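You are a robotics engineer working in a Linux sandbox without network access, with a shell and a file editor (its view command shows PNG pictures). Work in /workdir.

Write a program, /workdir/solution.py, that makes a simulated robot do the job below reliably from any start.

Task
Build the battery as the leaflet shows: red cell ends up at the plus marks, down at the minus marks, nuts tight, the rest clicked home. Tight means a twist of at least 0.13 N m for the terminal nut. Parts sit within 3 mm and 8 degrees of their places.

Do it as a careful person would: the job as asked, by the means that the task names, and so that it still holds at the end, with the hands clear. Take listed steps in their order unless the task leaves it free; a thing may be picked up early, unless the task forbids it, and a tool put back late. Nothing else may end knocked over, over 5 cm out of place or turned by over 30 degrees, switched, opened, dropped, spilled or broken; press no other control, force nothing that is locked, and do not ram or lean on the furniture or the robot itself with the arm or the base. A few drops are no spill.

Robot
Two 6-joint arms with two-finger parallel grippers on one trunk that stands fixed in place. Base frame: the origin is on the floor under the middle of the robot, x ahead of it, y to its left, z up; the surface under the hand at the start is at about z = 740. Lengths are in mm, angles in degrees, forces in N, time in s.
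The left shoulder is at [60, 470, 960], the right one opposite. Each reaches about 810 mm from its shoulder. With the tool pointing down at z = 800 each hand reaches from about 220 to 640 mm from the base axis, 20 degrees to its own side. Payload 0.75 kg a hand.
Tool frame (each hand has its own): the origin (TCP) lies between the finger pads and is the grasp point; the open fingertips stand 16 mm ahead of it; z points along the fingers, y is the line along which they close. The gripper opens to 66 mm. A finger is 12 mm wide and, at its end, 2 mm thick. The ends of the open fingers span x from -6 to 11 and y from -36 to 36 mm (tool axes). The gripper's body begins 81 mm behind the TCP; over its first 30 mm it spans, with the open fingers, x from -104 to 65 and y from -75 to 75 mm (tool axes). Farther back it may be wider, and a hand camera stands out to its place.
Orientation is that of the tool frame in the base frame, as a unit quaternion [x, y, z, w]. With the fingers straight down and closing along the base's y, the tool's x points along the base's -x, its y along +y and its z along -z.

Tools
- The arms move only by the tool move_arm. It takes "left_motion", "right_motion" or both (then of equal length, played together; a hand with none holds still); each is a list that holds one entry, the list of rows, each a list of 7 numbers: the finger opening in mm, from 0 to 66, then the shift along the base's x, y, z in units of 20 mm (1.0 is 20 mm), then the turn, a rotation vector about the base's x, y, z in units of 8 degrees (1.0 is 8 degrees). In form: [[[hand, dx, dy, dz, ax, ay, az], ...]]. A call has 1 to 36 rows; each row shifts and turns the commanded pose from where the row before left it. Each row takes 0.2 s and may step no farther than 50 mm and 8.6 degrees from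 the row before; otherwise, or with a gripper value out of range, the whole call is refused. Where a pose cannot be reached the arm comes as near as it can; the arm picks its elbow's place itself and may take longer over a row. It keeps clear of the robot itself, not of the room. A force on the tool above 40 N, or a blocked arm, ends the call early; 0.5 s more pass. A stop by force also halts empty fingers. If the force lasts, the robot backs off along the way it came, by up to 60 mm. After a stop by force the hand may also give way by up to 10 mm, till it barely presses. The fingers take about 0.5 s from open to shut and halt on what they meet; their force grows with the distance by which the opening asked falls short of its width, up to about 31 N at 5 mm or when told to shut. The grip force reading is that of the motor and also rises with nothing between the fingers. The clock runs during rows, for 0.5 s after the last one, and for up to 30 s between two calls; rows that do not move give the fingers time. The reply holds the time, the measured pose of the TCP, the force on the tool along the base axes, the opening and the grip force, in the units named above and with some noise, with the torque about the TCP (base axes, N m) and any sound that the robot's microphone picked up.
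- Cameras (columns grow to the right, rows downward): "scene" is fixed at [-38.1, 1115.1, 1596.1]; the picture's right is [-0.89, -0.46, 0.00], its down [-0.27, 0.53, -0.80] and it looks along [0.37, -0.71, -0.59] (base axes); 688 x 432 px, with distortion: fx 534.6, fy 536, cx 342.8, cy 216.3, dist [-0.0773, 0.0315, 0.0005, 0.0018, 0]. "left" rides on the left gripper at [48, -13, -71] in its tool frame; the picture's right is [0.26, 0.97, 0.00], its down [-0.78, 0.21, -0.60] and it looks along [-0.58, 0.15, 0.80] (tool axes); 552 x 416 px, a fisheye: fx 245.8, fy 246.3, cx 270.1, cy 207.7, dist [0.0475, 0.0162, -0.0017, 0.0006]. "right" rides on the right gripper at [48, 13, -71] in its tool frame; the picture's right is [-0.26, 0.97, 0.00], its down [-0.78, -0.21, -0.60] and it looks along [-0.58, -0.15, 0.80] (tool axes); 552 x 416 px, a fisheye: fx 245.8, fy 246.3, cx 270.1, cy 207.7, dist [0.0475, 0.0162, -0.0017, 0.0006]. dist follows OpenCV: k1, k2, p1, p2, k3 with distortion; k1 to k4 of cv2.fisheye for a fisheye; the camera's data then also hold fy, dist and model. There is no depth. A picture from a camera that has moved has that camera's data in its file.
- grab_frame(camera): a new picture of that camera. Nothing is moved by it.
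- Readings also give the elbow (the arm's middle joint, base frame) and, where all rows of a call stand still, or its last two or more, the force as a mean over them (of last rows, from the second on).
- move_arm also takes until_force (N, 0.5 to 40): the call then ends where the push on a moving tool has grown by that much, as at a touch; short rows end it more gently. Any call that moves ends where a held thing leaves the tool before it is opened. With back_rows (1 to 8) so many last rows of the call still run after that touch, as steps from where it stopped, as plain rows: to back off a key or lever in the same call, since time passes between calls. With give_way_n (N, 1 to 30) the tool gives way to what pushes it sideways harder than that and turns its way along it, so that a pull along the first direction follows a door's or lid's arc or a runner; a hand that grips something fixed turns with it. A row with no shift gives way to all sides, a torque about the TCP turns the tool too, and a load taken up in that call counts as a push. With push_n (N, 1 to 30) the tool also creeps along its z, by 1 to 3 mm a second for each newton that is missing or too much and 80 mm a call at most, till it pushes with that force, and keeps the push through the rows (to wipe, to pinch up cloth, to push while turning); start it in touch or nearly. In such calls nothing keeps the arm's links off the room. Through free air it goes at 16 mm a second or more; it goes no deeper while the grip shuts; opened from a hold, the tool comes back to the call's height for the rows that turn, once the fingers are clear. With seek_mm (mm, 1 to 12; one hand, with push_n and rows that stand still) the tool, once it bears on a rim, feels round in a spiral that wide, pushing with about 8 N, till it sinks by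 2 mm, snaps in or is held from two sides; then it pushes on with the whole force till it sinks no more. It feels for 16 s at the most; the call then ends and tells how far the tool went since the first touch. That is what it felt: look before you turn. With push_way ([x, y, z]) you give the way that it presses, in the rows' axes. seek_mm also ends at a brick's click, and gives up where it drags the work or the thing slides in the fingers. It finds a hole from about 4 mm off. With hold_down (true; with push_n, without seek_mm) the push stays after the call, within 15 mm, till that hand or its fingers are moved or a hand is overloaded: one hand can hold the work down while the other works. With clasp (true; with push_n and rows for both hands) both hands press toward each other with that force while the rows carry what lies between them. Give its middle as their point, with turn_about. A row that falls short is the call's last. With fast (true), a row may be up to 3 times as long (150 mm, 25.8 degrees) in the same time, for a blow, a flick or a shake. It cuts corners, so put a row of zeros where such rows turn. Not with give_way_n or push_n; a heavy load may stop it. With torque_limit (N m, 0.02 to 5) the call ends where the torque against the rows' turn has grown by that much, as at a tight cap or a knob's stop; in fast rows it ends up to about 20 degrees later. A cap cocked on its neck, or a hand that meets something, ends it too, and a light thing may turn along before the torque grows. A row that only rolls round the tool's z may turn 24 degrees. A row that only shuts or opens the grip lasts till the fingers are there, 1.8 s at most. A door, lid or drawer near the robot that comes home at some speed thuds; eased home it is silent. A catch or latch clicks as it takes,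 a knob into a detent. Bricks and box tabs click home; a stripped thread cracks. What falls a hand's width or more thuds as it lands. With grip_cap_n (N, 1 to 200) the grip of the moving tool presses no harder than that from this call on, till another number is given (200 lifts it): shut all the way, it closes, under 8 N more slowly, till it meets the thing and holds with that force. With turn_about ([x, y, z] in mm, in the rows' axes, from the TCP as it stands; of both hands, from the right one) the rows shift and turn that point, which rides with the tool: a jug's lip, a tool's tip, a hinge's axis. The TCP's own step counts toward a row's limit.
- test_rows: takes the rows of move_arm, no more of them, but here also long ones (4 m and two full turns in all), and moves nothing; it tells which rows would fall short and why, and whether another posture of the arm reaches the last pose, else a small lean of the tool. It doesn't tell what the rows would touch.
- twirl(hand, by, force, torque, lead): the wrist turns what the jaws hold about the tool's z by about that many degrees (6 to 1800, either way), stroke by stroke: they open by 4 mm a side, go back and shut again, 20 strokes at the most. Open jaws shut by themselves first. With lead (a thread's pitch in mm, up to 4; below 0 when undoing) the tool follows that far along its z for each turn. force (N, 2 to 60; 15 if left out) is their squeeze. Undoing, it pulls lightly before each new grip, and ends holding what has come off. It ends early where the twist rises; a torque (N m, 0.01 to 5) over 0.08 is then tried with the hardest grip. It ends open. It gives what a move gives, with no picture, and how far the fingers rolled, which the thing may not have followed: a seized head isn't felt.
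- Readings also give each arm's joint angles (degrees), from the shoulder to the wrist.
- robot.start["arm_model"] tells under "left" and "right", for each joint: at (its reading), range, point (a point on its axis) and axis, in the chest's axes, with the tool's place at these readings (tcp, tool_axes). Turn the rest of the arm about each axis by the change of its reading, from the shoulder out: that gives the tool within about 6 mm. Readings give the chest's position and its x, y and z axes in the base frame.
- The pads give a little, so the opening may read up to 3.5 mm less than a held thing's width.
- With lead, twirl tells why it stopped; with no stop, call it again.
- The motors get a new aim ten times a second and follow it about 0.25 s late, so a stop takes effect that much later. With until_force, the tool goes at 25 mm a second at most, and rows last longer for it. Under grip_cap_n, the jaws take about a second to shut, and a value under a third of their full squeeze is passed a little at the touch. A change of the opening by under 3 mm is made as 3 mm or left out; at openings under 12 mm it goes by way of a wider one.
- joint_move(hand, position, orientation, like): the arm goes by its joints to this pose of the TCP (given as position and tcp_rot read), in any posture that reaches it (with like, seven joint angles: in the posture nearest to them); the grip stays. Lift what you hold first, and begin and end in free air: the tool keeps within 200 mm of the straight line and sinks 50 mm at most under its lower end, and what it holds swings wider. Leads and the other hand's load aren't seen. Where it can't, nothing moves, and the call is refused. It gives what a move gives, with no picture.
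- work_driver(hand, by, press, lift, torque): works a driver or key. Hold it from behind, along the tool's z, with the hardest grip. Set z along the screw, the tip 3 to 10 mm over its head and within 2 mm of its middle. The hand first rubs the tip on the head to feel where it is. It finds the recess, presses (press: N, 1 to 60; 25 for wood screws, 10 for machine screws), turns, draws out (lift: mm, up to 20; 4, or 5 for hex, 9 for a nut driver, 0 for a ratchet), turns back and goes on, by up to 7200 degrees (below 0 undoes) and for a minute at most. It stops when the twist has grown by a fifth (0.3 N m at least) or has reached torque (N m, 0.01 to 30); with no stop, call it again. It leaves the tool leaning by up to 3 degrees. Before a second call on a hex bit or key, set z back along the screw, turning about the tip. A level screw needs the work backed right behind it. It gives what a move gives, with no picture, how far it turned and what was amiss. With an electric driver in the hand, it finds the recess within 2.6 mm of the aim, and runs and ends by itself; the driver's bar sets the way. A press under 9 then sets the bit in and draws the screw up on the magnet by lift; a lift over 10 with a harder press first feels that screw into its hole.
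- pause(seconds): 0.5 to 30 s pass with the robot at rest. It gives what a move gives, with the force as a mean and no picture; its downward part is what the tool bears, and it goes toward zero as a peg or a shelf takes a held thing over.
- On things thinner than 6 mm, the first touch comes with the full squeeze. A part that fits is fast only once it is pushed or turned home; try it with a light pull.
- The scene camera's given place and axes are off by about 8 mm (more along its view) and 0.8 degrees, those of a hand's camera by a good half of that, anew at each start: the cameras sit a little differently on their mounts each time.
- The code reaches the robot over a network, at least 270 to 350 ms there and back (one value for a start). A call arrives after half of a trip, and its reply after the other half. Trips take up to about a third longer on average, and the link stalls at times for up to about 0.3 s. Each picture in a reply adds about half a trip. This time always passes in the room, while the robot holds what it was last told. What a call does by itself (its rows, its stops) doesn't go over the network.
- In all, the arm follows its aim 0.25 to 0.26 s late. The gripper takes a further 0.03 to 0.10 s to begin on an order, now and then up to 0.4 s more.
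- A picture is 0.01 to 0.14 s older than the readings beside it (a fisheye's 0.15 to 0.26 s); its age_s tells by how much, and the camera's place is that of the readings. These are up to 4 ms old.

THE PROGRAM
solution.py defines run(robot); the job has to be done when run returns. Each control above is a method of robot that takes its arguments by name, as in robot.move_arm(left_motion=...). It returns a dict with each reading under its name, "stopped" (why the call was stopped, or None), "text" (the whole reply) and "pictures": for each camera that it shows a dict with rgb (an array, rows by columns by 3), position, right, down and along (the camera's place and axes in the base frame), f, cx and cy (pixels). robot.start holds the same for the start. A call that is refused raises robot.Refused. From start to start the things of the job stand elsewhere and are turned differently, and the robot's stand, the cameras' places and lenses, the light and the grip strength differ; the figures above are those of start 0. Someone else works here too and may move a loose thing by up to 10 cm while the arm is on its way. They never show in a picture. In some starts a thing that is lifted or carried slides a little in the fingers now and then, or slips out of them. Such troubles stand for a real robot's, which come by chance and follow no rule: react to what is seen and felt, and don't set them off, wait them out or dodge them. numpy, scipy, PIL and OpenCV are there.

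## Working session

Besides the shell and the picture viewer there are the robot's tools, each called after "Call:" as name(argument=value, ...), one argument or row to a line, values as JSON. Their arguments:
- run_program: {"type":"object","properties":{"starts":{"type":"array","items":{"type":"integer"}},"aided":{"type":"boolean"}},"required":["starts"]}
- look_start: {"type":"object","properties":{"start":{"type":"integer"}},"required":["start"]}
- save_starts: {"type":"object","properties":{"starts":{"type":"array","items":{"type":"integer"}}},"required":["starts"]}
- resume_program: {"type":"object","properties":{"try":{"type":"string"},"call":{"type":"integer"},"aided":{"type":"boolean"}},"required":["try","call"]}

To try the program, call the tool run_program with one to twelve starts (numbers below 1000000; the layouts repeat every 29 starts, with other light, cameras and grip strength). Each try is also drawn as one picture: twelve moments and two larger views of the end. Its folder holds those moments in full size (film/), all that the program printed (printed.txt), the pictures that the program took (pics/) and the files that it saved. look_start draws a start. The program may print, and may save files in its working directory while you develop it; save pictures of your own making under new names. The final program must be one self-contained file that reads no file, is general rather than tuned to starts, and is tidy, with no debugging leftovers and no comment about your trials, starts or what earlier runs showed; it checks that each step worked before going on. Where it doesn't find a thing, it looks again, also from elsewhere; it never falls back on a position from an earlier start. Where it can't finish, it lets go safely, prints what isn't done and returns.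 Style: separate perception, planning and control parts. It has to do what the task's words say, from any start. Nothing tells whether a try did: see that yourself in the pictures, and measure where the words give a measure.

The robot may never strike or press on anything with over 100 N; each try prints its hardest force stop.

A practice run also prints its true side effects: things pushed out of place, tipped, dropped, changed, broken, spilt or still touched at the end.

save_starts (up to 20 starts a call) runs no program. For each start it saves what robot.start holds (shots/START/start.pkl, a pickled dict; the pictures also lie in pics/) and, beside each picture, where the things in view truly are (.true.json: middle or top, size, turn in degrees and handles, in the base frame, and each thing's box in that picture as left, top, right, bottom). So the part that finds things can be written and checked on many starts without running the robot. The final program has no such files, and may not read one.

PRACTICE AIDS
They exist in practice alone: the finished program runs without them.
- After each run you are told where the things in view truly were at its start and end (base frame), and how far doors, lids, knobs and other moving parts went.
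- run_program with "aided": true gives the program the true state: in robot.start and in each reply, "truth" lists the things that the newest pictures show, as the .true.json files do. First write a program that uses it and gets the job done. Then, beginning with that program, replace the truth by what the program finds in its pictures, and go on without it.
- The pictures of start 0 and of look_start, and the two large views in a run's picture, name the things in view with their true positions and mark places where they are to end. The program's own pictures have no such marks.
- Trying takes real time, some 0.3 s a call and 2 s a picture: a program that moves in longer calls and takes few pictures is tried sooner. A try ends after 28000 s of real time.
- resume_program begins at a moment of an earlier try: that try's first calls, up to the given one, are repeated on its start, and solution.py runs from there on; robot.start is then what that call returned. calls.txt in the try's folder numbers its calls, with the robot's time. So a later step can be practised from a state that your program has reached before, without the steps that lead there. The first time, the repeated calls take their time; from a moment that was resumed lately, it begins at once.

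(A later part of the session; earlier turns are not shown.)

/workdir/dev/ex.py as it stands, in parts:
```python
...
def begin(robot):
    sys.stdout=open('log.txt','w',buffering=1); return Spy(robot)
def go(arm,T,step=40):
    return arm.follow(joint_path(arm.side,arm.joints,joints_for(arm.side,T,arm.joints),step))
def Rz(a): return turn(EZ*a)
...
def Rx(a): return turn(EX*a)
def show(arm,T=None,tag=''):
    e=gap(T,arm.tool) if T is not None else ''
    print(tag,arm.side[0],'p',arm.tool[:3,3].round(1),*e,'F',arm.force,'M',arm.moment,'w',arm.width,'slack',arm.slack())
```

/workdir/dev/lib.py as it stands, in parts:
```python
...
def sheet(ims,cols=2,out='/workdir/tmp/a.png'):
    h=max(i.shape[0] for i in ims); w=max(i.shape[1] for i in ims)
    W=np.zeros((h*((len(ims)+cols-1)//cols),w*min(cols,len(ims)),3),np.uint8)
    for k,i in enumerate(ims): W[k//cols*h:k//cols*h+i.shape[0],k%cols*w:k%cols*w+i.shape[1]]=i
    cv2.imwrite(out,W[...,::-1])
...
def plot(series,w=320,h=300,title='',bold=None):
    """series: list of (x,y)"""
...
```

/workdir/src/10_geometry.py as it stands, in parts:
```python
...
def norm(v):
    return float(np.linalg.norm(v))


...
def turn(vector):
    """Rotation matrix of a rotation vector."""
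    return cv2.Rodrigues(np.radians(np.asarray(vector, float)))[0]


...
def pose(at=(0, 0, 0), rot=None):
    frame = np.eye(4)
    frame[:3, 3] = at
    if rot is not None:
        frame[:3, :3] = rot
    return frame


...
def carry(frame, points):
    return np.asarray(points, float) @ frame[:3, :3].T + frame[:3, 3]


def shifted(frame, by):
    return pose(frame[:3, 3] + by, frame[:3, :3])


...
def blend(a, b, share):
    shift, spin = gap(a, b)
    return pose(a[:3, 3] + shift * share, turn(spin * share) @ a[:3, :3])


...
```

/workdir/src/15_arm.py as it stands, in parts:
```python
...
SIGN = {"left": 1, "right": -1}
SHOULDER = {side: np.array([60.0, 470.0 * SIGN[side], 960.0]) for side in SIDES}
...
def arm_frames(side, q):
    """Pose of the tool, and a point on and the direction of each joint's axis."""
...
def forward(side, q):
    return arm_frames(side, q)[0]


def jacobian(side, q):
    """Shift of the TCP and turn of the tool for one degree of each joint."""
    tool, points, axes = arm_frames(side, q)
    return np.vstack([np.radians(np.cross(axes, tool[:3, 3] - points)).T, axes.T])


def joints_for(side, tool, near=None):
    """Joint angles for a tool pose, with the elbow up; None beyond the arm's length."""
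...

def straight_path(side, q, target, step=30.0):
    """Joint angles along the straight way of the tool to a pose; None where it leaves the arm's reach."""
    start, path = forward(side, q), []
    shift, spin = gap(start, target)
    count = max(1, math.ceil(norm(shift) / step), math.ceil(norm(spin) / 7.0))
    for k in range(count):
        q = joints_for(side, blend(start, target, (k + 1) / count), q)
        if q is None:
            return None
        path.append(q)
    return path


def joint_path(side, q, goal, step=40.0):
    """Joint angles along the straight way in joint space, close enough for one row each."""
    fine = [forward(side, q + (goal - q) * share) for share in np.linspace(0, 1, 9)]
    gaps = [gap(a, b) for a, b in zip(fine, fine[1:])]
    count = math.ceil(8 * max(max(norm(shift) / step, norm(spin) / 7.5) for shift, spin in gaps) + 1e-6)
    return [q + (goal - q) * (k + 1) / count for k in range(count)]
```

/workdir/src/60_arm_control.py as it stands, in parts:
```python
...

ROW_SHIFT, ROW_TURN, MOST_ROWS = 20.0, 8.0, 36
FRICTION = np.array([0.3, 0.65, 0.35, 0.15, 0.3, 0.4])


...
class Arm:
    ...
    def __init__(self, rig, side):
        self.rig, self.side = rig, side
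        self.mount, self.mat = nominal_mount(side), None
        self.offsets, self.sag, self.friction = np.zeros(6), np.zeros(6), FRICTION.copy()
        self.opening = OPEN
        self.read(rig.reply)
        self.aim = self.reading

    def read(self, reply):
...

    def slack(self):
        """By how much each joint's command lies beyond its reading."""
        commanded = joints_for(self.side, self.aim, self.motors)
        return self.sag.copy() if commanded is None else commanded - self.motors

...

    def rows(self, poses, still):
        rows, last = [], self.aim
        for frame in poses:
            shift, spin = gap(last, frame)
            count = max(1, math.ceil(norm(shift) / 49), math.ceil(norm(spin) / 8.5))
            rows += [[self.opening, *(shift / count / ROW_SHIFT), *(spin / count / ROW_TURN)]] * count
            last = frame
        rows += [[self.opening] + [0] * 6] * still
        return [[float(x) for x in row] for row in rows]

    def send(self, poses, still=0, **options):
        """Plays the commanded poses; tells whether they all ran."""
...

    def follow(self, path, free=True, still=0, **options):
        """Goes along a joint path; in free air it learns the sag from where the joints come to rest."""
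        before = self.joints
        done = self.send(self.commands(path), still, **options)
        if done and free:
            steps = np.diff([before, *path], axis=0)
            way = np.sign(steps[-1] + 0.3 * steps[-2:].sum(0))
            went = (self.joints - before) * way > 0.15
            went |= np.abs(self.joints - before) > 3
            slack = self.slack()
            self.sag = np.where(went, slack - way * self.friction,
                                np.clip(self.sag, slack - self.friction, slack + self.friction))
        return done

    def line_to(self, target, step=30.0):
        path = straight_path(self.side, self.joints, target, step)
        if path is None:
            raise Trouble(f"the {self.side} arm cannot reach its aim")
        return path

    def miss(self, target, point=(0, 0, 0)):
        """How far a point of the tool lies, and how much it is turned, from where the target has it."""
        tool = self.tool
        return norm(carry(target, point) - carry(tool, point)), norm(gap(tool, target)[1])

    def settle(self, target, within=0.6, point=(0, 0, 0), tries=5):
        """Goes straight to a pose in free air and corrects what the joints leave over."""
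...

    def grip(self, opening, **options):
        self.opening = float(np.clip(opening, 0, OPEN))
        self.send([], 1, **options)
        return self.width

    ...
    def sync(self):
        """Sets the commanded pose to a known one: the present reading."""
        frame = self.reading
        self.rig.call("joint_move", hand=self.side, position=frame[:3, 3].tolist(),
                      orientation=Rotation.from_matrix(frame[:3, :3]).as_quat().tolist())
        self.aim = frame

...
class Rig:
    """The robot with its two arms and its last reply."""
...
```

Call:
run_program(
  starts=[0,5,11],
  aided=true,
)

```text
start 0: the program ran to its end; ended at 197 s after 124 calls; force stops 0; side effects: none; picture: runs/010_start0/film.png
truly, at the start (base frame, mm): battery housing middle [363.0, 224.0, 786.0], turned 1.0 degrees; battery cell middle [334.0, 442.0, 775.0], turned -61.0 degrees; battery cell middle [444.0, 400.0, 779.0], turned -90.0 degrees; battery cell middle [444.0, 350.0, 779.0], turned -90.0 degrees; battery cell middle [340.0, 360.0, 775.0], turned 100.0 degrees; battery cell middle [505.0, 535.0, 775.0], turned 25.0 degrees; battery cell middle [496.0, 400.0, 779.0], turned -90.0 degrees; battery cell middle [496.0, 350.0, 779.0], turned -90.0 degrees; battery cell middle [557.0, 213.0, 775.0], turned -99.0 degrees; cell spacer middle [638.0, 341.0, 759.0], turned 91.0 degrees; copper contact disc middle [399.0, 109.0, 746.0], turned -145.0 degrees; copper contact disc middle [622.0, -243.0, 746.0], turned -76.0 degrees; terminal nut middle [353.0, -29.0, 747.0], turned -117.0 degrees; terminal nut middle [376.0, -106.0, 747.0], turned 106.0 degrees; battery cover middle [583.0, 112.0, 755.0], turned 22.0 degrees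; balance board middle [571.0, -166.0, 762.0], turned -106.0 degrees
truly, at the end (base frame, mm): battery housing middle [363.0, 224.0, 786.0], turned 1.0 degrees; battery cell middle [334.0, 442.0, 775.0], turned -61.0 degrees; battery cell middle [444.0, 400.0, 779.0], turned -90.0 degrees; battery cell middle [444.0, 350.0, 779.0], turned -90.0 degrees; battery cell middle [340.0, 360.0, 775.0], turned 100.0 degrees; battery cell middle [505.0, 535.0, 775.0], turned 25.0 degrees; battery cell middle [496.0, 400.0, 779.0], turned -90.0 degrees; battery cell middle [496.0, 350.0, 779.0], turned -90.0 degrees; battery cell middle [557.0, 213.0, 775.0], turned -99.0 degrees; cell spacer middle [638.0, 341.0, 759.0], turned 91.0 degrees; copper contact disc middle [399.0, 109.0, 746.0], turned -145.0 degrees; copper contact disc middle [622.0, -243.0, 746.0], turned -76.0 degrees; terminal nut middle [353.0, -29.0, 747.0], turned -117.0 degrees; terminal nut middle [376.0, -106.0, 747.0], turned 106.0 degrees; battery cover middle [583.0, 112.0, 755.0], turned 22.0 degrees; balance board middle [571.0, -166.0, 762.0], turned -106.0 degrees

start 5: the program ran to its end; ended at 197 s after 124 calls; force stops 0; side effects: none; picture: runs/010_start5/film.png
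truly, at the start (base frame, mm): battery housing middle [345.0, 4.0, 786.0], turned -9.0 degrees; battery cell middle [225.0, 195.0, 775.0], turned -66.0 degrees; battery cell middle [458.0, 308.0, 779.0], turned -93.0 degrees; battery cell middle [443.0, 120.0, 775.0], turned -17.0 degrees; battery cell middle [453.0, 208.0, 779.0], turned -93.0 degrees; battery cell middle [513.0, 355.0, 779.0], turned -93.0 degrees; battery cell middle [510.0, 305.0, 779.0], turned -93.0 degrees; battery cell middle [508.0, 255.0, 779.0], turned -93.0 degrees; battery cell middle [530.0, 146.0, 775.0], turned 20.0 degrees; cell spacer middle [664.0, 344.0, 755.0], turned -38.0 degrees; copper contact disc middle [565.0, 45.0, 746.0], turned -83.0 degrees; copper contact disc middle [447.0, -298.0, 746.0], turned -174.0 degrees; terminal nut middle [420.0, -91.0, 747.0], turned 93.0 degrees; terminal nut middle [406.0, -127.0, 747.0], turned -174.0 degrees; battery cover middle [654.0, -307.0, 755.0], turned -102.0 degrees; balance board middle [570.0, -331.0, 762.0], turned -91.0 degrees
truly, at the end (base frame, mm): battery housing middle [345.0, 4.0, 786.0], turned -9.0 degrees; battery cell middle [225.0, 195.0, 775.0], turned -66.0 degrees; battery cell middle [458.0, 308.0, 779.0], turned -93.0 degrees; battery cell middle [443.0, 120.0, 775.0], turned -17.0 degrees; battery cell middle [453.0, 208.0, 779.0], turned -93.0 degrees; battery cell middle [513.0, 355.0, 779.0], turned -93.0 degrees; battery cell middle [510.0, 305.0, 779.0], turned -93.0 degrees; battery cell middle [508.0, 255.0, 779.0], turned -93.0 degrees; battery cell middle [530.0, 146.0, 775.0], turned 20.0 degrees; cell spacer middle [664.0, 344.0, 755.0], turned -38.0 degrees; copper contact disc middle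 [565.0, 45.0, 746.0], turned -83.0 degrees; copper contact disc middle [447.0, -298.0, 746.0], turned -174.0 degrees; terminal nut middle [420.0, -91.0, 747.0], turned 93.0 degrees; terminal nut middle [406.0, -127.0, 747.0], turned -174.0 degrees; battery cover middle [654.0, -307.0, 755.0], turned -102.0 degrees; balance board middle [570.0, -331.0, 762.0], turned -91.0 degrees

start 11: the program ran to its end; ended at 199 s after 124 calls; force stops 0; side effects: none; picture: runs/010_start11/film.png
truly, at the start (base frame, mm): battery housing middle [562.0, 14.0, 786.0], turned 88.0 degrees; battery cell middle [326.0, 294.0, 775.0], turned -28.0 degrees; battery cell middle [294.0, 170.0, 775.0], turned 78.0 degrees; battery cell middle [444.0, 250.0, 779.0], turned -90.0 degrees; battery cell middle [325.0, 83.0, 775.0], turned 17.0 degrees; battery cell middle [496.0, 350.0, 779.0], turned -90.0 degrees; battery cell middle [496.0, 300.0, 779.0], turned -90.0 degrees; battery cell middle [496.0, 250.0, 779.0], turned -90.0 degrees; battery cell middle [531.0, 181.0, 775.0], turned -88.0 degrees; cell spacer middle [449.0, 474.0, 746.0], turned -142.0 degrees; copper contact disc middle [350.0, -14.0, 746.0], turned 30.0 degrees; copper contact disc middle [623.0, -359.0, 746.0], turned 62.0 degrees; terminal nut middle [352.0, -191.0, 747.0], turned -163.0 degrees; terminal nut middle [401.0, -218.0, 747.0], turned -3.0 degrees; battery cover middle [592.0, -179.0, 755.0], turned -104.0 degrees; balance board middle [500.0, -307.0, 762.0], turned -90.0 degrees
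truly, at the end (base frame, mm): battery housing middle [562.0, 14.0, 786.0], turned 88.0 degrees; battery cell middle [326.0, 294.0, 775.0], turned -28.0 degrees; battery cell middle [294.0, 170.0, 775.0], turned 78.0 degrees; battery cell middle [444.0, 250.0, 779.0], turned -90.0 degrees; battery cell middle [325.0, 83.0, 775.0], turned 17.0 degrees; battery cell middle [496.0, 350.0, 779.0], turned -90.0 degrees; battery cell middle [496.0, 300.0, 779.0], turned -90.0 degrees; battery cell middle [496.0, 250.0, 779.0], turned -90.0 degrees; battery cell middle [531.0, 181.0, 775.0], turned -88.0 degrees; cell spacer middle [449.0, 474.0, 746.0], turned -142.0 degrees; copper contact disc middle [350.0, -14.0, 746.0], turned 30.0 degrees; copper contact disc middle [623.0, -359.0, 746.0], turned 62.0 degrees; terminal nut middle [352.0, -191.0, 747.0], turned -163.0 degrees; terminal nut middle [401.0, -218.0, 747.0], turned -3.0 degrees; battery cover middle [592.0, -179.0, 755.0], turned -104.0 degrees; balance board middle [500.0, -307.0, 762.0], turned -90.0 degrees
```

```bash
cd /workdir; cat runs/010_*/log.txt | cut -c1-150; cat > tmp/k2.py <<'E'
import sys; sys.path.insert(0,'/workdir/dev')
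from lib import *
w=np.array([1,1,-1,1,1,1.])
for s in (0,5,11):
    D=pickle.load(open(f'runs/010_start{s}/fr.pkl','rb'))
    for i in range(0,len(D),9):
        S=np.array([d[5]-d[6] for d in D[i:i+9]])
        if s==0 and i in(9,81): print(np.c_[[d[3:5] for d in D[i:i+9]],S*w,[d[-1] for d in D[i:i+9]]])
        up,lo=S[2],S[5]
        print(s,D[i][:3],'mid',(up+lo)/2,'half',(up-lo)/2*w)
E
python tmp/k2.py
```

```text
1798145282.9865704
1798145369.952312 86.96654319763184 124
1798145280.8270557
1798145367.7523012 86.92600655555725 124
1798145280.4673264
1798145365.0200725 84.55389952659607 124
0 ('right', 280, 0) mid [-0.02 -0.56 -0.46  0.01  0.01 -0.06] half [0.2  0.46 0.43 0.19 0.09 0.09]
[[ 2.2   4.    0.33 -0.32  0.98  0.02  0.39  0.29  0.6 ]
 [ 2.5   1.    0.13 -0.32  0.97  0.37  0.34 -0.05  0.75]
 [ 2.7   3.    0.37 -0.44  0.92  0.07  0.21  0.22  0.54]
 [-1.2   6.   -0.24 -1.77 -0.16 -0.19 -0.26  0.06  0.93]
 [-1.5   1.   -0.33 -1.7  -0.14 -0.   -0.2  -0.2   0.57]
 [-1.7   3.   -0.24 -1.82 -0.35 -0.2  -0.49 -0.2   0.85]
 [-1.7   3.   -0.23 -1.8  -0.32 -0.2  -0.47 -0.19  0.47]
 [ 2.2   1.    0.13 -0.45  0.75  0.26  0.15  0.12  0.4 ]
 [-1.2   1.    0.   -1.92 -0.64 -0.46 -0.46 -0.13  0.38]]
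0 ('right', 400, 0) mid [ 0.06 -1.13 -0.28 -0.07 -0.14  0.01] half [0.31 0.69 0.64 0.14 0.35 0.21]
0 ('right', 480, 0) mid [ 0.03 -1.36 -0.05  0.08 -0.34 -0.06] half [0.24 0.82 0.59 0.18 0.18 0.14]
0 ('right', 550, 0) mid [ 0.01 -1.53 -0.2   0.03 -0.06  0.02] half [0.19 0.85 0.31 0.3  0.22 0.03]
0 ('right', 560, 40) mid [ 0.07 -1.23 -0.33  0.28 -0.39 -0.3 ] half [ 0.26  0.67  0.4  -0.04  0.01  0.1 ]
0 ('right', 680, 40) mid [ 0.08 -1.56 -0.31  0.05 -0.62  0.22] half [ 0.19  0.72  0.08  0.42  0.15 -0.17]
0 ('left', 280, 0) mid [ 0.06 -0.59 -0.42  0.   -0.02  0.03] half [0.45 0.6  0.46 0.11 0.11 0.22]
0 ('left', 400, 0) mid [ 0.07 -1.05 -0.26  0.01 -0.19  0.19] half [0.33 0.56 0.38 0.33 0.15 0.07]
0 ('left', 480, 0) mid [ 0.18 -1.23 -0.37 -0.12 -0.04  0.26] half [0.39 0.78 0.6  0.15 0.13 0.3 ]
[[ 2.2   4.    0.38 -0.36  1.31 -0.08  0.28  0.4   0.61]
 [ 2.5   1.    0.39 -0.32  1.42  0.13  0.57  0.26  0.44]
 [ 2.7   3.    0.54 -0.88  0.38  0.12 -0.25  0.32  0.95]
 [-1.2   6.   -0.24 -2.41 -0.47 -0.26 -0.43 -0.27  0.73]
 [-1.5   1.   -0.52 -2.42 -0.47 -0.03 -0.5  -0.49  0.36]
 [-1.7   3.   -0.31 -2.59 -0.66 -0.22 -0.7  -0.29  0.5 ]
 [-1.7   3.   -0.3  -2.56 -0.65 -0.22 -0.72 -0.27  0.5 ]
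 [ 2.2   1.    0.07 -0.74  0.44  0.26 -0.29  0.27  0.51]
 [-1.2   1.    0.11 -2.03  0.06  0.   -0.29 -0.23  0.71]]
0 ('left', 550, 0) mid [ 0.11 -1.73  0.14 -0.05 -0.48  0.02] half [0.42 0.85 0.52 0.17 0.22 0.3 ]
0 ('left', 560, 40) mid [ 0.04 -1.24 -0.31 -0.28 -0.32  0.05] half [ 0.31  0.73  0.63  0.83  0.39 -0.66]
0 ('left', 680, 40) mid [ 0.05 -1.6  -0.11  0.22 -0.43 -0.14] half [ 0.35  0.78  0.08  0.26 -0.1   0.03]
5 ('right', 280, 0) mid [ 0.07 -0.66 -0.26 -0.09 -0.19  0.22] half [ 0.27  0.26  0.31  0.06 -0.05  0.23]
5 ('right', 400, 0) mid [-0.06 -0.92 -0.41  0.05  0.05 -0.05] half [0.34 0.63 0.37 0.18 0.1  0.25]
5 ('right', 480, 0) mid [ 0.02 -1.22 -0.39  0.08  0.03  0.1 ] half [0.28 0.83 0.5  0.29 0.31 0.31]
5 ('right', 550, 0) mid [ 0.05 -1.45 -0.22 -0.02 -0.04  0.17] half [0.32 0.78 0.16 0.22 0.07 0.42]
5 ('right', 560, 40) mid [-0.02 -1.35 -0.21 -0.09 -0.31  0.06] half [ 0.33  0.68  0.31  0.11 -0.07  0.17]
5 ('right', 680, 40) mid [-0.03 -1.59 -0.28  0.16 -0.52  0.11] half [0.38 0.89 0.37 0.25 0.26 0.08]
5 ('left', 280, 0) mid [-0.07 -0.6  -0.46  0.19 -0.02 -0.03] half [ 0.3   0.4   0.36  0.06 -0.04  0.15]
5 ('left', 400, 0) mid [ 0.03 -1.09 -0.17 -0.06 -0.25  0.01] half [ 0.16  0.52  0.34  0.24 -0.12  0.11]
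5 ('left', 480, 0) mid [ 0.02 -0.99 -0.61 -0.09  0.14  0.07] half [0.28 0.77 0.54 0.18 0.26 0.06]
5 ('left', 550, 0) mid [ 0.02 -1.62 -0.16 -0.03 -0.37  0.25] half [0.29 0.93 0.66 0.14 0.35 0.26]
5 ('left', 560, 40) mid [-0.04 -1.2  -0.44  0.01 -0.31 -0.24] half [ 0.23  0.76  0.56  0.56  0.27 -0.36]
5 ('left', 680, 40) mid [ 0.02 -1.47 -0.35 -0.26 -0.42  0.21] half [ 0.28  0.74  0.31  0.14  0.01 -0.05]
11 ('right', 280, 0) mid [ 0.   -0.58 -0.47  0.08  0.02  0.16] half [0.28 0.4  0.47 0.13 0.19 0.22]
11 ('right', 400, 0) mid [-0.02 -0.97 -0.45 -0.06  0.08 -0.13] half [0.26 0.75 0.68 0.22 0.44 0.39]
11 ('right', 480, 0) mid [ 0.01 -1.32 -0.34 -0.1   0.03 -0.3 ] half [ 0.34  0.81  0.52 -0.    0.24  0.36]
11 ('right', 550, 0) mid [-0.02 -1.63 -0.12  0.07 -0.21 -0.25] half [0.19 0.8  0.25 0.33 0.02 0.19]
11 ('right', 560, 40) mid [-0.08 -1.23 -0.36  0.43 -0.34 -0.61] half [0.27 0.71 0.38 0.05 0.04 0.08]
11 ('right', 680, 40) mid [ 0.04 -1.65 -0.17  0.29 -0.55  0.1 ] half [ 0.3   0.83  0.21 -0.19 -0.07  0.48]
11 ('left', 280, 0) mid [-0.02 -0.61 -0.42 -0.14  0.1  -0.  ] half [ 0.13  0.44  0.52  0.3   0.1  -0.01]
11 ('left', 400, 0) mid [ 0.01 -0.99 -0.45 -0.01 -0.    0.15] half [0.33 0.78 0.68 0.26 0.39 0.22]
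11 ('left', 480, 0) mid [ 0.01 -1.23 -0.52  0.12  0.08 -0.08] half [0.34 0.7  0.41 0.12 0.07 0.2 ]
11 ('left', 550, 0) mid [ 0.08 -1.48 -0.33 -0.1  -0.11 -0.01] half [0.34 0.85 0.48 0.17 0.18 0.38]
11 ('left', 560, 40) mid [ 0.09 -1.17 -0.58 -0.27  0.11  0.32] half [ 0.34  0.67  0.5   0.64  0.18 -0.25]
11 ('left', 680, 40) mid [ 0.16 -1.53 -0.39 -0.34 -0.21  0.42] half [0.3  0.95 0.51 0.23 0.25 0.15]
```

```bash
cd /workdir; cat > tmp/k2.py <<'E'
import sys; sys.path.insert(0,'/workdir/dev')
from lib import *
w=np.array([1,1,-1,1,1,1.])
K=np.array([43,265,227,78,37,10.4])*np.pi/180
for s,i in ((0,9),(0,72),(5,27),(11,63)):
    D=pickle.load(open(f'runs/010_start{s}/fr.pkl','rb'))
    print(D[i][:3])
    for d in D[i:i+9]:
        h=d[0]; a,b=gap(forward(h,d[5]),forward(h,d[6])); Rr=turn(EZ*d[5][0]).T
        J=jacobian(h,d[6]); tau=J.T@np.r_[d[7]*1e-3*180/np.pi,d[8]]
        print(d[3:5],Rr@a,Rr@b,'slack',d[5]-d[6],'tau/K',-tau/K)
E
python tmp/k2.py
```

```text
('right', 400, 0)
(2.2, 4) [-5.16 -2.4  -6.54] [-0.01  0.9  -0.05] slack [ 0.33 -0.32 -0.98  0.02  0.39  0.29] tau/K [ 0.51 -0.12 -0.46  0.22 -1.48  0.39]
(2.5, 1) [-5.31 -2.03 -6.52] [-0.33  0.95  0.  ] slack [ 0.13 -0.32 -0.97  0.37  0.34 -0.05] tau/K [ 0.17 -0.08 -0.33  0.12 -1.16  0.44]
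(2.7, 3) [-5.56 -2.79 -7.04] [-0.05  1.13 -0.12] slack [ 0.37 -0.44 -0.92  0.07  0.21  0.22] tau/K [ 0.59 -0.14 -0.5   0.2  -1.53  0.12]
(-1.2, 6) [ -2.45   2.23 -11.57] [0.16 1.87 0.19] slack [-0.24 -1.77  0.16 -0.19 -0.26  0.06] tau/K [0.11 0.01 0.47 0.05 1.76 0.34]
(-1.5, 1) [ -2.22   2.3  -11.12] [-0.    1.75  0.13] slack [-0.33 -1.7   0.14 -0.   -0.2  -0.2 ] tau/K [-0.43 -0.    0.47 -0.12  1.81 -0.27]
(-1.7, 3) [ -2.07   2.25 -11.02] [ 0.17  1.94 -0.08] slack [-0.24 -1.82  0.35 -0.2  -0.49 -0.2 ] tau/K [-0.09 -0.08  0.39 -0.07  1.85 -0.44]
(-1.7, 3) [ -2.2    2.19 -11.02] [ 0.17  1.94 -0.08] slack [-0.23 -1.8   0.32 -0.2  -0.47 -0.19] tau/K [-0.16 -0.03  0.41 -0.12  1.79 -0.61]
(2.2, 1) [-4.79 -1.69 -6.44] [-0.22  1.04  0.11] slack [ 0.13 -0.45 -0.75  0.26  0.15  0.12] tau/K [ 0.09 -0.09 -0.52  0.1  -1.75  0.28]
(-1.2, 1) [ -0.43   1.34 -10.47] [ 0.39  1.74 -0.37] slack [ 0.   -1.92  0.64 -0.46 -0.46 -0.13] tau/K [ 0.05  0.03  0.55 -0.06  2.1  -0.44]
('left', 480, 0)
(2.2, 4) [-5.77 -3.55 -7.78] [-0.3   1.3   0.05] slack [ 0.29 -0.38 -0.97  0.34  0.05  0.21] tau/K [-0.3  -0.14 -0.68  0.02 -2.74  0.44]
(2.5, 1) [-5.68 -4.14 -8.66] [-0.13  1.26  0.04] slack [ 0.43 -0.44 -1.05  0.17  0.22  0.41] tau/K [-0.07 -0.2  -0.62  0.1  -2.22  0.26]
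(2.7, 3) [-5.68 -4.81 -8.28] [ 0.01  1.31 -0.01] slack [ 0.57 -0.45 -0.97  0.03  0.09  0.56] tau/K [-0.3  -0.19 -0.65  0.01 -2.39  0.34]
(-1.2, 6) [ -2.09   4.08 -16.84] [ 0.04  2.08 -0.11] slack [-0.47 -2.22  0.35 -0.05 -0.22 -0.55] tau/K [-0.3   0.08  0.63 -0.13  2.61 -0.49]
(-1.5, 1) [ -2.87   2.92 -17.01] [ 0.1   2.22 -0.12] slack [-0.31 -2.18  0.24 -0.12 -0.29 -0.38] tau/K [-0.53 -0.06  0.49 -0.15  2.42 -0.32]
(-1.7, 3) [ -2.2    2.58 -15.73] [0.24 1.95 0.06] slack [-0.21 -2.01  0.23 -0.27 -0.16 -0.05] tau/K [-0.12 -0.05  0.53 -0.03  2.55 -0.27]
(-1.7, 3) [ -2.87   2.13 -15.93] [0.24 1.95 0.06] slack [-0.16 -1.91  0.   -0.26 -0.04  0.  ] tau/K [-0.31  0.03  0.58 -0.06  2.5  -0.33]
(2.2, 1) [-4.45 -0.5  -9.98] [-0.07  1.32  0.3 ] slack [ 0.02 -0.81 -0.67  0.09  0.16  0.29] tau/K [-0.23 -0.23 -0.69  0.07 -2.44  0.55]
(-1.2, 1) [ -3.19   0.42 -18.54] [ 0.06  1.96 -0.36] slack [-0.03 -2.08 -0.24 -0.06  0.36 -0.37] tau/K [ 0.7   0.12  0.6   0.06  2.35 -0.43]
('right', 550, 0)
(2.2, 4) [-3.88 -4.38 -9.81] [-0.09  1.28  0.19] slack [ 0.41 -0.68 -0.67  0.13  0.05  0.58] tau/K [ 0.12 -0.16 -0.6   0.1  -2.97  0.22]
(2.5, 1) [-3.59 -3.58 -9.12] [0.01 1.45 0.23] slack [ 0.37 -0.9  -0.13  0.03 -0.45  0.57] tau/K [-0.1  -0.21 -0.64  0.07 -3.07  0.56]
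(2.7, 3) [-2.64 -4.23 -8.27] [-0.16  0.99  0.25] slack [ 0.37 -0.66 -0.38  0.2   0.03  0.59] tau/K [ 0.28  0.17  0.08  0.11 -0.21  0.41]
(-1.2, 6) [ -3.17   2.25 -20.47] [ 0.03  2.5  -0.35] slack [-0.22 -2.47  0.63 -0.04 -0.66 -0.55] tau/K [-0.06  0.18  0.74 -0.08  3.63 -0.53]
(-1.5, 1) [ -3.49   3.93 -21.13] [0.09 2.51 0.16] slack [-0.38 -2.41  0.39 -0.1  -0.49 -0.18] tau/K [-0.32  0.14  0.7  -0.12  3.49 -0.48]
(-1.7, 3) [ -3.84   3.37 -21.64] [ 0.23  2.38 -0.04] slack [-0.27 -2.23 -0.05 -0.24 -0.11 -0.26] tau/K [-0.66 -0.09  0.27 -0.18  1.95 -0.39]
(-1.7, 3) [ -3.79   3.24 -21.44] [ 0.23  2.38 -0.04] slack [-0.26 -2.23 -0.01 -0.24 -0.15 -0.24] tau/K [-0.25 -0.06  0.34 -0.11  2.19 -0.5 ]
(2.2, 1) [-3.47 -0.09 -8.91] [-0.19  1.22  0.09] slack [-0.06 -0.68 -0.49  0.2  -0.05 -0.01] tau/K [-0.09 -0.25 -0.66  0.07 -3.01  0.44]
(-1.2, 1) [ -2.72   0.3  -18.27] [ 0.26  2.37 -0.5 ] slack [ 0.06 -2.36  0.85 -0.26 -0.86 -0.38] tau/K [ 0.67  0.25  0.83  0.05  3.94 -0.31]
('left', 400, 0)
(2.2, 4) [-6.08 -2.74 -6.64] [-0.4   1.13  0.02] slack [ 0.19 -0.31 -1.02  0.47  0.2  -0.02] tau/K [ 0.42 -0.05 -0.54  0.17 -1.96  0.28]
(2.5, 1) [-5.85 -2.71 -6.52] [-0.15  1.11  0.05] slack [ 0.31 -0.33 -0.97  0.19  0.17  0.27] tau/K [ 0.3  -0.13 -0.51  0.15 -1.64  0.4 ]
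(2.7, 3) [-5.96 -3.16 -6.44] [-0.2   0.94  0.14] slack [ 0.34 -0.21 -1.13  0.25  0.39  0.37] tau/K [ 0.13 -0.13 -0.5   0.15 -1.58  0.67]
(-1.2, 6) [ -2.84   2.21 -10.97] [ 0.39  1.81 -0.33] slack [-0.12 -1.62  0.06 -0.46 -0.25 -0.2 ] tau/K [-0.8  -0.06  0.45 -0.28  1.91 -0.66]
(-1.5, 1) [ -2.01   2.69 -12.02] [0.31 1.72 0.2 ] slack [-0.23 -1.8   0.1  -0.37 -0.02  0.16] tau/K [ 0.03  0.02  0.58 -0.03  2.23 -0.16]
(-1.7, 3) [ -2.46   2.96 -11.22] [0.22 1.93 0.09] slack [-0.32 -1.76  0.23 -0.27 -0.39 -0.08] tau/K [-0.08 -0.02  0.46 -0.04  1.95 -0.17]
(-1.7, 3) [ -2.73   2.82 -11.22] [0.22 1.93 0.09] slack [-0.3  -1.72  0.16 -0.27 -0.37 -0.06] tau/K [-0.2  -0.01  0.49 -0.05  2.08 -0.01]
(2.2, 1) [-6.2  -1.17 -7.04] [-0.07  0.87  0.36] slack [ 0.12 -0.19 -1.29  0.09  0.6   0.45] tau/K [-0.1  -0.14 -0.52  0.15 -1.64  0.7 ]
(-1.2, 1) [ -2.3    1.58 -12.17] [ 0.3   2.02 -0.33] slack [-0.07 -1.94  0.29 -0.36 -0.37 -0.21] tau/K [ 0.16  0.01  0.51 -0.01  1.97 -0.43]
```

```bash
cd /workdir; python - <<'E'
import re
s=open('src/60_arm_control.py').read()
s=s.replace('FRICTION = np.array([0.3, 0.65, 0.35, 0.15, 0.3, 0.4])\n','''

def give_of(side, q):
    """How far each joint's command lies from its reading at rest (sag), and the friction around that."""
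    load = max(0.0, (norm(arm_frames(side, q)[1][3, :2] - SHOULDER[side][:2]) - 110) / 285)
    return np.array([0, -load, -0.38, 0, -0.1, 0]), np.array([0.24, 0.2 + 0.34 * load, 0.36, 0.12, 0.1, 0.16])
''')
s=s.replace('self.offsets, self.sag, self.friction = np.zeros(6), np.zeros(6), FRICTION.copy()','self.offsets, self.bias = np.zeros(6), np.zeros(6)')
a=s.index('    def slack(self):'); b=s.index('    def rows(self')
s=s[:a]+'''    def lead(self):
        """By how much each joint's command lies beyond its reading, less the sag."""
        commanded = joints_for(self.side, self.aim, self.motors)
        if commanded is None:
            return np.zeros(6)
        return commanded - self.motors - give_of(self.side, self.joints)[0] - self.bias

    def commands(self, path):
        """Commanded poses that make the joints follow a path in spite of sag and friction."""
        last, poses = self.joints, []
        way = np.clip(self.lead() / give_of(self.side, last)[1], -1, 1)
        for q in path:
            moving = np.abs(q - last) > 0.05
            way, last = np.where(moving, np.sign(q - last), way), np.where(moving, q, last)
            sag, friction = give_of(self.side, q)
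            poses.append(forward(self.side, q - self.offsets + sag + self.bias + way * friction))
        return poses

'''+s[b:]
a=s.index('    def follow(self'); b=s.index('    def line_to')
s=s[:a]+'''    def follow(self, path, free=True, still=0, **options):
        """Goes along a joint path; in free air it learns from where the joints come to rest."""
        done = self.send(self.commands(path), still, **options)
        if done and free:
            lead, friction = self.lead(), give_of(self.side, self.joints)[1]
            self.bias += lead - np.clip(lead, -friction, friction)
        return done

'''+s[b:]
a=s.index('    def miss(self'); b=s.index('    def grip(self')
s=s[:a]+'''    def settle(self, target, within=0.5, point=(0, 0, 0), way=-EZ, tries=6):
        """Goes straight to a pose in free air, and puts a point of the tool exactly on its line along way."""
        across = np.eye(3) - 0.8 * np.outer(way, way)
        for attempt in range(tries):
            tool = self.tool
            off, spin = carry(target, point) - carry(tool, point), gap(tool, target)[1]
            if norm(across @ off) < within and norm(spin) < 0.5 + within:
                break
            if norm(off) > 2.5 or norm(spin) > 0.5 + within or not attempt:
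                path = self.line_to(target)
            else:
                slopes = jacobian(self.side, self.joints)[:, LIGHT_JOINTS]
                slopes[:3] += np.radians(np.cross(slopes[3:].T, tool[:3, :3] @ point)).T
                rows = np.vstack([across @ slopes[:3], 0.5 * slopes[3:], np.diag([4.0, 0.3, 0.3, 0.3])])
                path = [self.joints]
                path[0][LIGHT_JOINTS] += np.linalg.lstsq(rows, np.r_[across @ off, 0.5 * spin, np.zeros(4)], None)[0]
            if not self.follow(path):
                return False
        return True

'''+s[b:]
s=s.replace('MOST_ROWS = 20.0, 8.0, 36\n','MOST_ROWS = 20.0, 8.0, 36\nLIGHT_JOINTS = [0, 3, 4, 5]\n')
open('src/60_arm_control.py','w').write(s)
s=open('src/15_arm.py').read()
s=s.replace('''    for k in range(count):
        q = joints_for(side, blend(start, target, (k + 1) / count), q)''','''    for share in eased(count):
        q = joints_for(side, blend(start, target, share), q)''')
s=s.replace("return [q + (goal - q) * (k + 1) / count for k in range(count)]","return [q + (goal - q) * share for share in eased(count)]")
s=s.replace("def straight_path(",'''def eased(count):
    """Shares of a way for about so many rows, the last of them ever shorter."""
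    steps = np.cumsum([1.0] * (count - 1) + ([0.6, 0.3, 0.1] if count > 1 else [0.75, 0.25]))
    return steps / steps[-1]


def straight_path(''')
open('src/15_arm.py','w').write(s)
s=open('dev/ex.py').read()
s=s.replace("'slack',arm.slack()","'lead',arm.lead()").replace("def go(arm,T,step=40):\n    return arm.follow(joint_path(arm.side,arm.joints,joints_for(arm.side,T,arm.joints),step))","def go(arm,T,step=40):\n    return arm.follow(joint_path(arm.side,arm.joints,joints_for(arm.side,T),step))")
open('dev/ex.py','w').write(s)
E
cat > solution.py <<'E'
import sys; sys.path.insert(0,'/workdir/dev')
from ex import *
def run(robot):
    r=begin(robot); rig=Rig(r); L,R=rig.arms['left'],rig.arms['right']; out=[]
    for a in (L,R): a.sync()
    # hand-over guard
    go(L,pose([330,200,950],DOWN)); go(R,pose([330,-200,950],DOWN))
    TL=pose([380,100,950],Rx(-90)@DOWN@Rz(90)); TR=pose([380,-100,950],Rx(90)@DOWN@Rz(-90))
    print(joints_for('left',TL),joints_for('right',TR))
    go(L,TL); go(R,TR); L.settle(TL); R.settle(TR); show(L,TL); show(R,TR)
    L.grip(21); R.grip(40)
    print(r.test_rows(right_motion=[[[40,0,.5,0,0,0,0]]*22])['text'])
    r.grab_frame(camera='scene'); r.grab_frame(camera='right')
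    go(R,pose([300,-450,950],DOWN)); go(L,pose([300,450,950],DOWN))
    rng=np.random.default_rng(1)
    for a in (R,L):
        s=SIGN[a.side]
        for k in range(5):
            T=pose([rng.uniform(250,380),s*rng.uniform(0,200),rng.uniform(890,920)],Rz(rng.uniform(-70,70))@DOWN)
            n=r.n; go(a,T); e0=gap(T,a.tool); a.settle(T,point=(0,0,70)); e1=carry(a.tool,[0,0,70])-carry(T,[0,0,70]); n=r.n-n; w1=gap(T,a.tool)[1]
            T=shifted(a.tool,-20*EZ); a.follow(a.line_to(T,8));e2=carry(a.tool,[0,0,70])-carry(T,[0,0,70])
            print(a.side,*e0,'settled',n,e1,w1,'down',e2,'bias',a.bias)
        go(a,pose([300,s*450,950],DOWN))
E
```

```text
(no output)
```

Call:
run_program(
  starts=[5],
  aided=true,
)

```text
start 5: the program ran to its end; ended at 140 s after 81 calls; force stops 0; side effects: none; picture: runs/011_start5/film.png
truly, at the start (base frame, mm): battery housing middle [345.0, 4.0, 786.0], turned -9.0 degrees; battery cell middle [225.0, 195.0, 775.0], turned -66.0 degrees; battery cell middle [458.0, 308.0, 779.0], turned -93.0 degrees; battery cell middle [443.0, 120.0, 775.0], turned -17.0 degrees; battery cell middle [453.0, 208.0, 779.0], turned -93.0 degrees; battery cell middle [513.0, 355.0, 779.0], turned -93.0 degrees; battery cell middle [510.0, 305.0, 779.0], turned -93.0 degrees; battery cell middle [508.0, 255.0, 779.0], turned -93.0 degrees; battery cell middle [530.0, 146.0, 775.0], turned 20.0 degrees; cell spacer middle [664.0, 344.0, 755.0], turned -38.0 degrees; copper contact disc middle [565.0, 45.0, 746.0], turned -83.0 degrees; copper contact disc middle [447.0, -298.0, 746.0], turned -174.0 degrees; terminal nut middle [420.0, -91.0, 747.0], turned 93.0 degrees; terminal nut middle [406.0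, -127.0, 747.0], turned -174.0 degrees; battery cover middle [654.0, -307.0, 755.0], turned -102.0 degrees; balance board middle [570.0, -331.0, 762.0], turned -91.0 degrees
truly, at the end (base frame, mm): battery housing middle [345.0, 4.0, 786.0], turned -9.0 degrees; battery cell middle [225.0, 195.0, 775.0], turned -66.0 degrees; battery cell middle [458.0, 308.0, 779.0], turned -93.0 degrees; battery cell middle [443.0, 120.0, 775.0], turned -17.0 degrees; battery cell middle [453.0, 208.0, 779.0], turned -93.0 degrees; battery cell middle [513.0, 355.0, 779.0], turned -93.0 degrees; battery cell middle [510.0, 305.0, 779.0], turned -93.0 degrees; battery cell middle [508.0, 255.0, 779.0], turned -93.0 degrees; battery cell middle [530.0, 146.0, 775.0], turned 20.0 degrees; cell spacer middle [664.0, 344.0, 755.0], turned -38.0 degrees; copper contact disc middle [565.0, 45.0, 746.0], turned -83.0 degrees; copper contact disc middle [447.0, -298.0, 746.0], turned -174.0 degrees; terminal nut middle [420.0, -91.0, 747.0], turned 93.0 degrees; terminal nut middle [406.0, -127.0, 747.0], turned -174.0 degrees; battery cover middle [654.0, -307.0, 755.0], turned -102.0 degrees; balance board middle [570.0, -331.0, 762.0], turned -91.0 degrees
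```

```bash
cd /workdir; cat runs/011_*/log.txt | cut -c1-900; ls runs/011_*/pics
```

```text
[ -28.02   27.85  117.72 -113.7    74.6   148.82] [  28.02   27.85  117.72  113.7    74.6  -148.82]
 l p [380.   99.9 951.4] [-0.  -0.1  1.4] [-0.46 -0.   -0.  ] F [-1.   0.8 -2.8] M [-0.09  0.04  0.  ] w 66.0 lead [-0.23 -0.49 -0.16  0.02 -0.14  0.19]
 r p [ 379.6 -100.2  950.5] [-0.4 -0.2  0.5] [ 0.34 -0.   -0.11] F [-2.6 -1.8  2.1] M [-0.1   0.04 -0.01] w 66.0 lead [-0.23  0.47 -0.36  0.07 -0.1  -0.08]
   #14 test_rows None None ['every row is in reach']
every row is in reach
right [ 1.06 -2.31 -0.72] [ 0.12 -0.2  -0.55] settled 3 [-0.31  0.28  0.48] [-0.26 -0.02  0.37] down [0.72 1.37 1.8 ] bias [ 0.27  0.22 -0.07 -0.07 -0.21  0.14]
right [-0.64  0.67 -0.83] [0.14 0.22 0.54] settled 6 [-0.17 -0.2   0.87] [-0.14 -0.22  0.54] down [ 0.15  0.02 -0.2 ] bias [ 0.08  0.34 -0.06 -0.08 -0.02  0.25]
right [-0.25 -0.69 -1.81] [-0.24  0.22 -0.3 ] settled 7 [-1.95 -1.19  1.  ] [-0.24  0.33  0.16] down [-0.3  0.1  1.6] bias [ 0.12  0.36 -0.11  0.12 -0.11  0.36]
right [-0.87  0.59 -2.2 ] [ 0.01  0.23 -0.03] settled 7 [-0.39  0.67  1.3 ] [0.24 0.1  0.2 ] down [-0.05 -0.17  0.1 ] bias [ 0.01  0.42 -0.21  0.14  0.22 -0.22]
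right [-0.33 -2.08 -1.8 ] [-0.26  0.32  0.5 ] settled 2 [-0.13 -0.35 -0.4 ] [-0.14 -0.08 -0.08] down [0.24 0.73 1.1 ] bias [ 0.17  0.48 -0.42 -0.03  0.13  0.51]
left [-0.95  0.82  0.84] [-0.1  -0.06 -0.4 ] settled 3 [0.31 0.29 0.44] [ 0.22 -0.13  0.01] down [ 0.76 -1.93  2.3 ] bias [-0.05  0.3  -0.   -0.11  0.08 -0.09]
left [-0.72 -0.56 -3.04] [-0.08  0.14  0.13] settled 7 [-0.32  0.04  2.06] [-0.   -0.   -0.09] down [-1.14 -0.13  1.3 ] bias [-0.05  0.17 -0.06 -0.04  0.23 -0.18]
left [1.32 0.91 0.42] [0.05 0.1  0.29] settled 7 [0.08 0.91 0.02] [ 0.41 -0.46  0.19] down [-1.21  0.92 -1.4 ] bias [-0.34  0.14  0.09 -0.03 -0.03 -0.18]
left [-2.65 -0.84 -1.99] [ 0.13  0.47 -0.42] settled 2 [-0.07  0.28 -1.59] [0.26 0.01 0.14] down [ 1.14 -1.14  0.8 ] bias [-0.03 -0.1   0.2   0.02 -0.03 -0.49]
left [-0.65  1.88 -0.58] [0.02 0.26 0.76] settled 7 [1.79 0.1  1.03] [ 0.26 -0.69 -0.17] down [ 0.54 -1.63  3.  ] bias [-0.18  0.38 -0.29  0.12  0.24  0.09]
000_left.json
000_left.png
000_right.json
000_right.png
000_scene.json
000_scene.png
019_scene.json
019_scene.png
020_right.json
020_right.png
```

```bash
cd /workdir; cat > solution.py <<'E'
import sys; sys.path.insert(0,'/workdir/dev')
from ex import *
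def run(robot):
    r=begin(robot); rig=Rig(r); L,R=rig.arms['left'],rig.arms['right']; out=[]
    for a in (L,R): a.sync()
    go(R,pose([300,-450,950],DOWN)); a=L
    go(a,pose([300,30,900],Rz(-40)@DOWN))
    q=joints_for('left',a.aim,a.motors)
    for j,st in ((0,.06),(4,.07),(3,.07),(1,.1)):
        for k,d in enumerate([1]*18+[-1]*18):
            q=q.copy(); q[j]+=d*st*(5 if k==0 else 1)
            a.send([forward('left',q)])
            out.append((j,q,a.motors,a.reading,rig.reply['left_joint angles']))
    pickle.dump(out,open('fr.pkl','wb'))
E
cat > tmp/k3.py <<'E'
import sys; sys.path.insert(0,'/workdir/dev')
from lib import *
import glob
D=pickle.load(open(glob.glob('runs/012*/fr.pkl')[0],'rb')); ims=[]
for j in (0,4,3,1):
    d=[x for x in D if x[0]==j]; C=np.array([x[1] for x in d]); M=np.array([x[2] for x in d]); n=np.arange(len(d))
    ims.append(plot([(n,M[:,i]-M[0,i]) for i in range(6)]+[(n,C[:,j]-C[0,j])],w=640,h=420,bold=j,title='j%d  (r g b orange violet cyan, grey=cmd)'%j))
sheet(ims,2)
E
```

```text
(no output)
```

Call:
run_program(
  starts=[5],
  aided=true,
)

```text
start 5: the program ran to its end; ended at 155 s after 148 calls; force stops 0; side effects: none; picture: runs/012_start5/film.png
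truly, at the start (base frame, mm): battery housing middle [345.0, 4.0, 786.0], turned -9.0 degrees; battery cell middle [225.0, 195.0, 775.0], turned -66.0 degrees; battery cell middle [458.0, 308.0, 779.0], turned -93.0 degrees; battery cell middle [443.0, 120.0, 775.0], turned -17.0 degrees; battery cell middle [453.0, 208.0, 779.0], turned -93.0 degrees; battery cell middle [513.0, 355.0, 779.0], turned -93.0 degrees; battery cell middle [510.0, 305.0, 779.0], turned -93.0 degrees; battery cell middle [508.0, 255.0, 779.0], turned -93.0 degrees; battery cell middle [530.0, 146.0, 775.0], turned 20.0 degrees; cell spacer middle [664.0, 344.0, 755.0], turned -38.0 degrees; copper contact disc middle [565.0, 45.0, 746.0], turned -83.0 degrees; copper contact disc middle [447.0, -298.0, 746.0], turned -174.0 degrees; terminal nut middle [420.0, -91.0, 747.0], turned 93.0 degrees; terminal nut middle [406.0, -127.0, 747.0], turned -174.0 degrees; battery cover middle [654.0, -307.0, 755.0], turned -102.0 degrees; balance board middle [570.0, -331.0, 762.0], turned -91.0 degrees
truly, at the end (base frame, mm): battery housing middle [345.0, 4.0, 786.0], turned -9.0 degrees; battery cell middle [225.0, 195.0, 775.0], turned -66.0 degrees; battery cell middle [458.0, 308.0, 779.0], turned -93.0 degrees; battery cell middle [443.0, 120.0, 775.0], turned -17.0 degrees; battery cell middle [453.0, 208.0, 779.0], turned -93.0 degrees; battery cell middle [513.0, 355.0, 779.0], turned -93.0 degrees; battery cell middle [510.0, 305.0, 779.0], turned -93.0 degrees; battery cell middle [508.0, 255.0, 779.0], turned -93.0 degrees; battery cell middle [530.0, 146.0, 775.0], turned 20.0 degrees; cell spacer middle [664.0, 344.0, 755.0], turned -38.0 degrees; copper contact disc middle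 [565.0, 45.0, 746.0], turned -83.0 degrees; copper contact disc middle [447.0, -298.0, 746.0], turned -174.0 degrees; terminal nut middle [420.0, -91.0, 747.0], turned 93.0 degrees; terminal nut middle [406.0, -127.0, 747.0], turned -174.0 degrees; battery cover middle [654.0, -307.0, 755.0], turned -102.0 degrees; balance board middle [570.0, -331.0, 762.0], turned -91.0 degrees
```

```bash
cd /workdir; python tmp/k3.py
```

```text
(no output)
```

View /workdir/tmp/a.png

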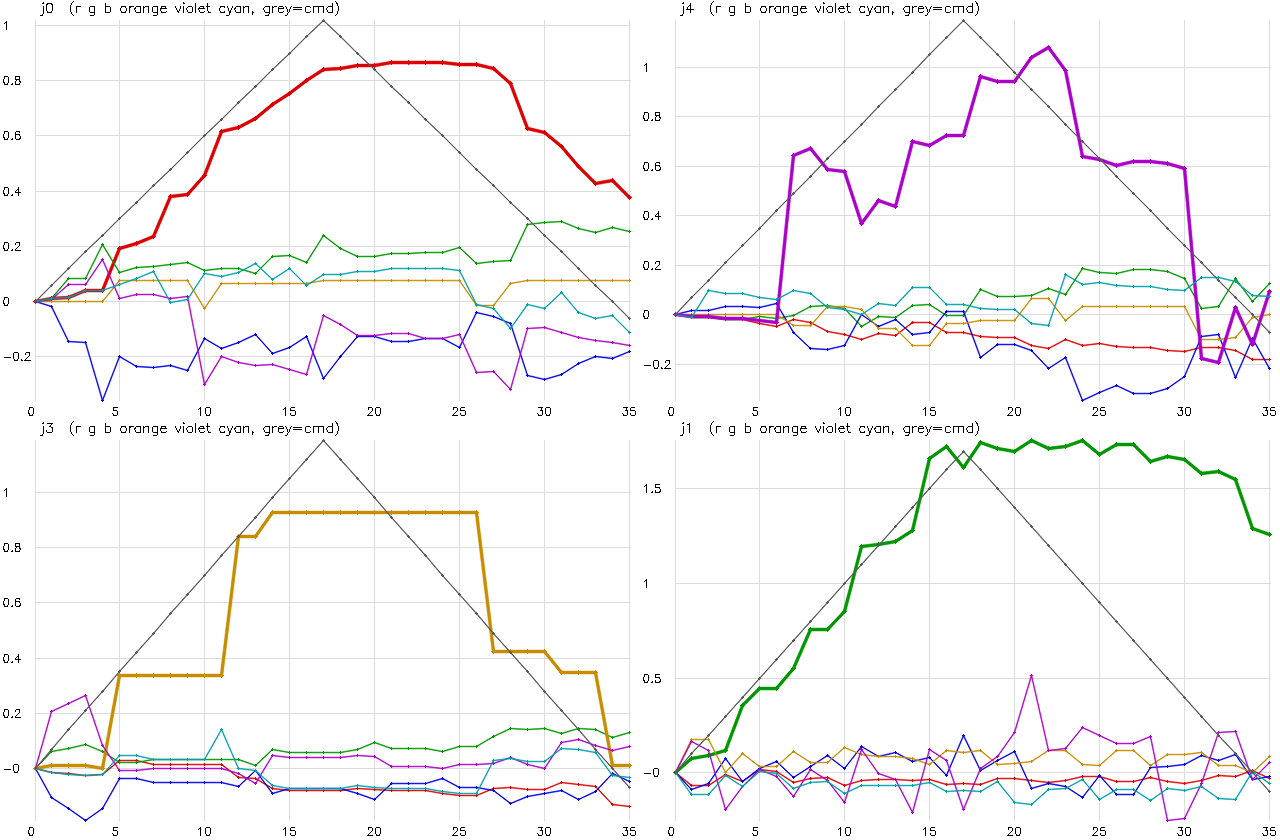

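```bash
cd /workdir; python - <<'E'
s=open('src/60_arm_control.py').read()
a=s.index('    def commands(self'); b=s.index('    def rows(self')
s=s[:a]+'''    def commands(self, path, exact):
        """Commanded poses that make the joints follow a path in spite of sag and friction.

        The motors ignore a very short last step, so an exact path ends with a swing of the
        command that stays within the shoulder's friction.
        """
        last, aims = self.joints, []
        way = np.clip(self.lead() / give_of(self.side, last)[1], -1, 1)
        for q in path:
            moving = np.abs(q - last) > 0.05
            way, last = np.where(moving, np.sign(q - last), way), np.where(moving, q, last)
            sag, friction = give_of(self.side, q)
            aims.append(q - self.offsets + sag + self.bias + way * friction)
        if exact:
            aims.insert(-1, aims[-1] - np.eye(6)[1] * math.copysign(2 * friction[1], way[1]))
            aims.insert(-2, aims[-1])
        return [forward(self.side, q) for q in aims]

'''+s[b:]
s=s.replace("done = self.send(self.commands(path), still, **options)","done = self.send(self.commands(path, free), still, **options)")
open('src/60_arm_control.py','w').write(s)
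s=open('src/15_arm.py').read()
s=s.replace("([0.6, 0.3, 0.1] if count > 1 else [0.75, 0.25])","([0.6, 0.3, 0.1] if count > 1 else [1.0])")
open('src/15_arm.py','w').write(s)
E
cat > solution.py <<'E'
import sys; sys.path.insert(0,'/workdir/dev')
from ex import *
def run(robot):
    r=begin(robot); rig=Rig(r); L,R=rig.arms['left'],rig.arms['right']; out=[]
    for a in (L,R): a.sync()
    go(L,pose([300,450,950],DOWN))
    rng=np.random.default_rng(1)
    for a in (R,L):
        s=SIGN[a.side]; f=a.follow; 
        def ff(path,*k,**kk):
            q0=a.joints; o=f(path,*k,**kk); print('      want',path[-1]-q0,'miss',a.joints-path[-1],'pt',carry(a.tool,[0,0,70])-carry(T,[0,0,70])); return o
        for k in range(6):
            T=pose([rng.uniform(250,380),s*rng.uniform(0,200),rng.uniform(890,920)],Rz(rng.uniform(-70,70))@DOWN)
            a.follow=f
            n=r.n; go(a,T); e0=gap(T,a.tool); a.follow=ff if k in(2,3) else f; a.settle(T,point=(0,0,70)); e1=carry(a.tool,[0,0,70])-carry(T,[0,0,70]); n=r.n-n; w1=gap(T,a.tool)[1]
            T=shifted(a.tool,-20*EZ); a.follow(a.line_to(T,8));e2=carry(a.tool,[0,0,70])-carry(T,[0,0,70])
            print(a.side,*e0,'settled',n,e1,w1,'down',e2,'bias',a.bias)
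        a.follow=f
        go(a,pose([300,s*450,950],DOWN))
E
```

```text
(no output)
```

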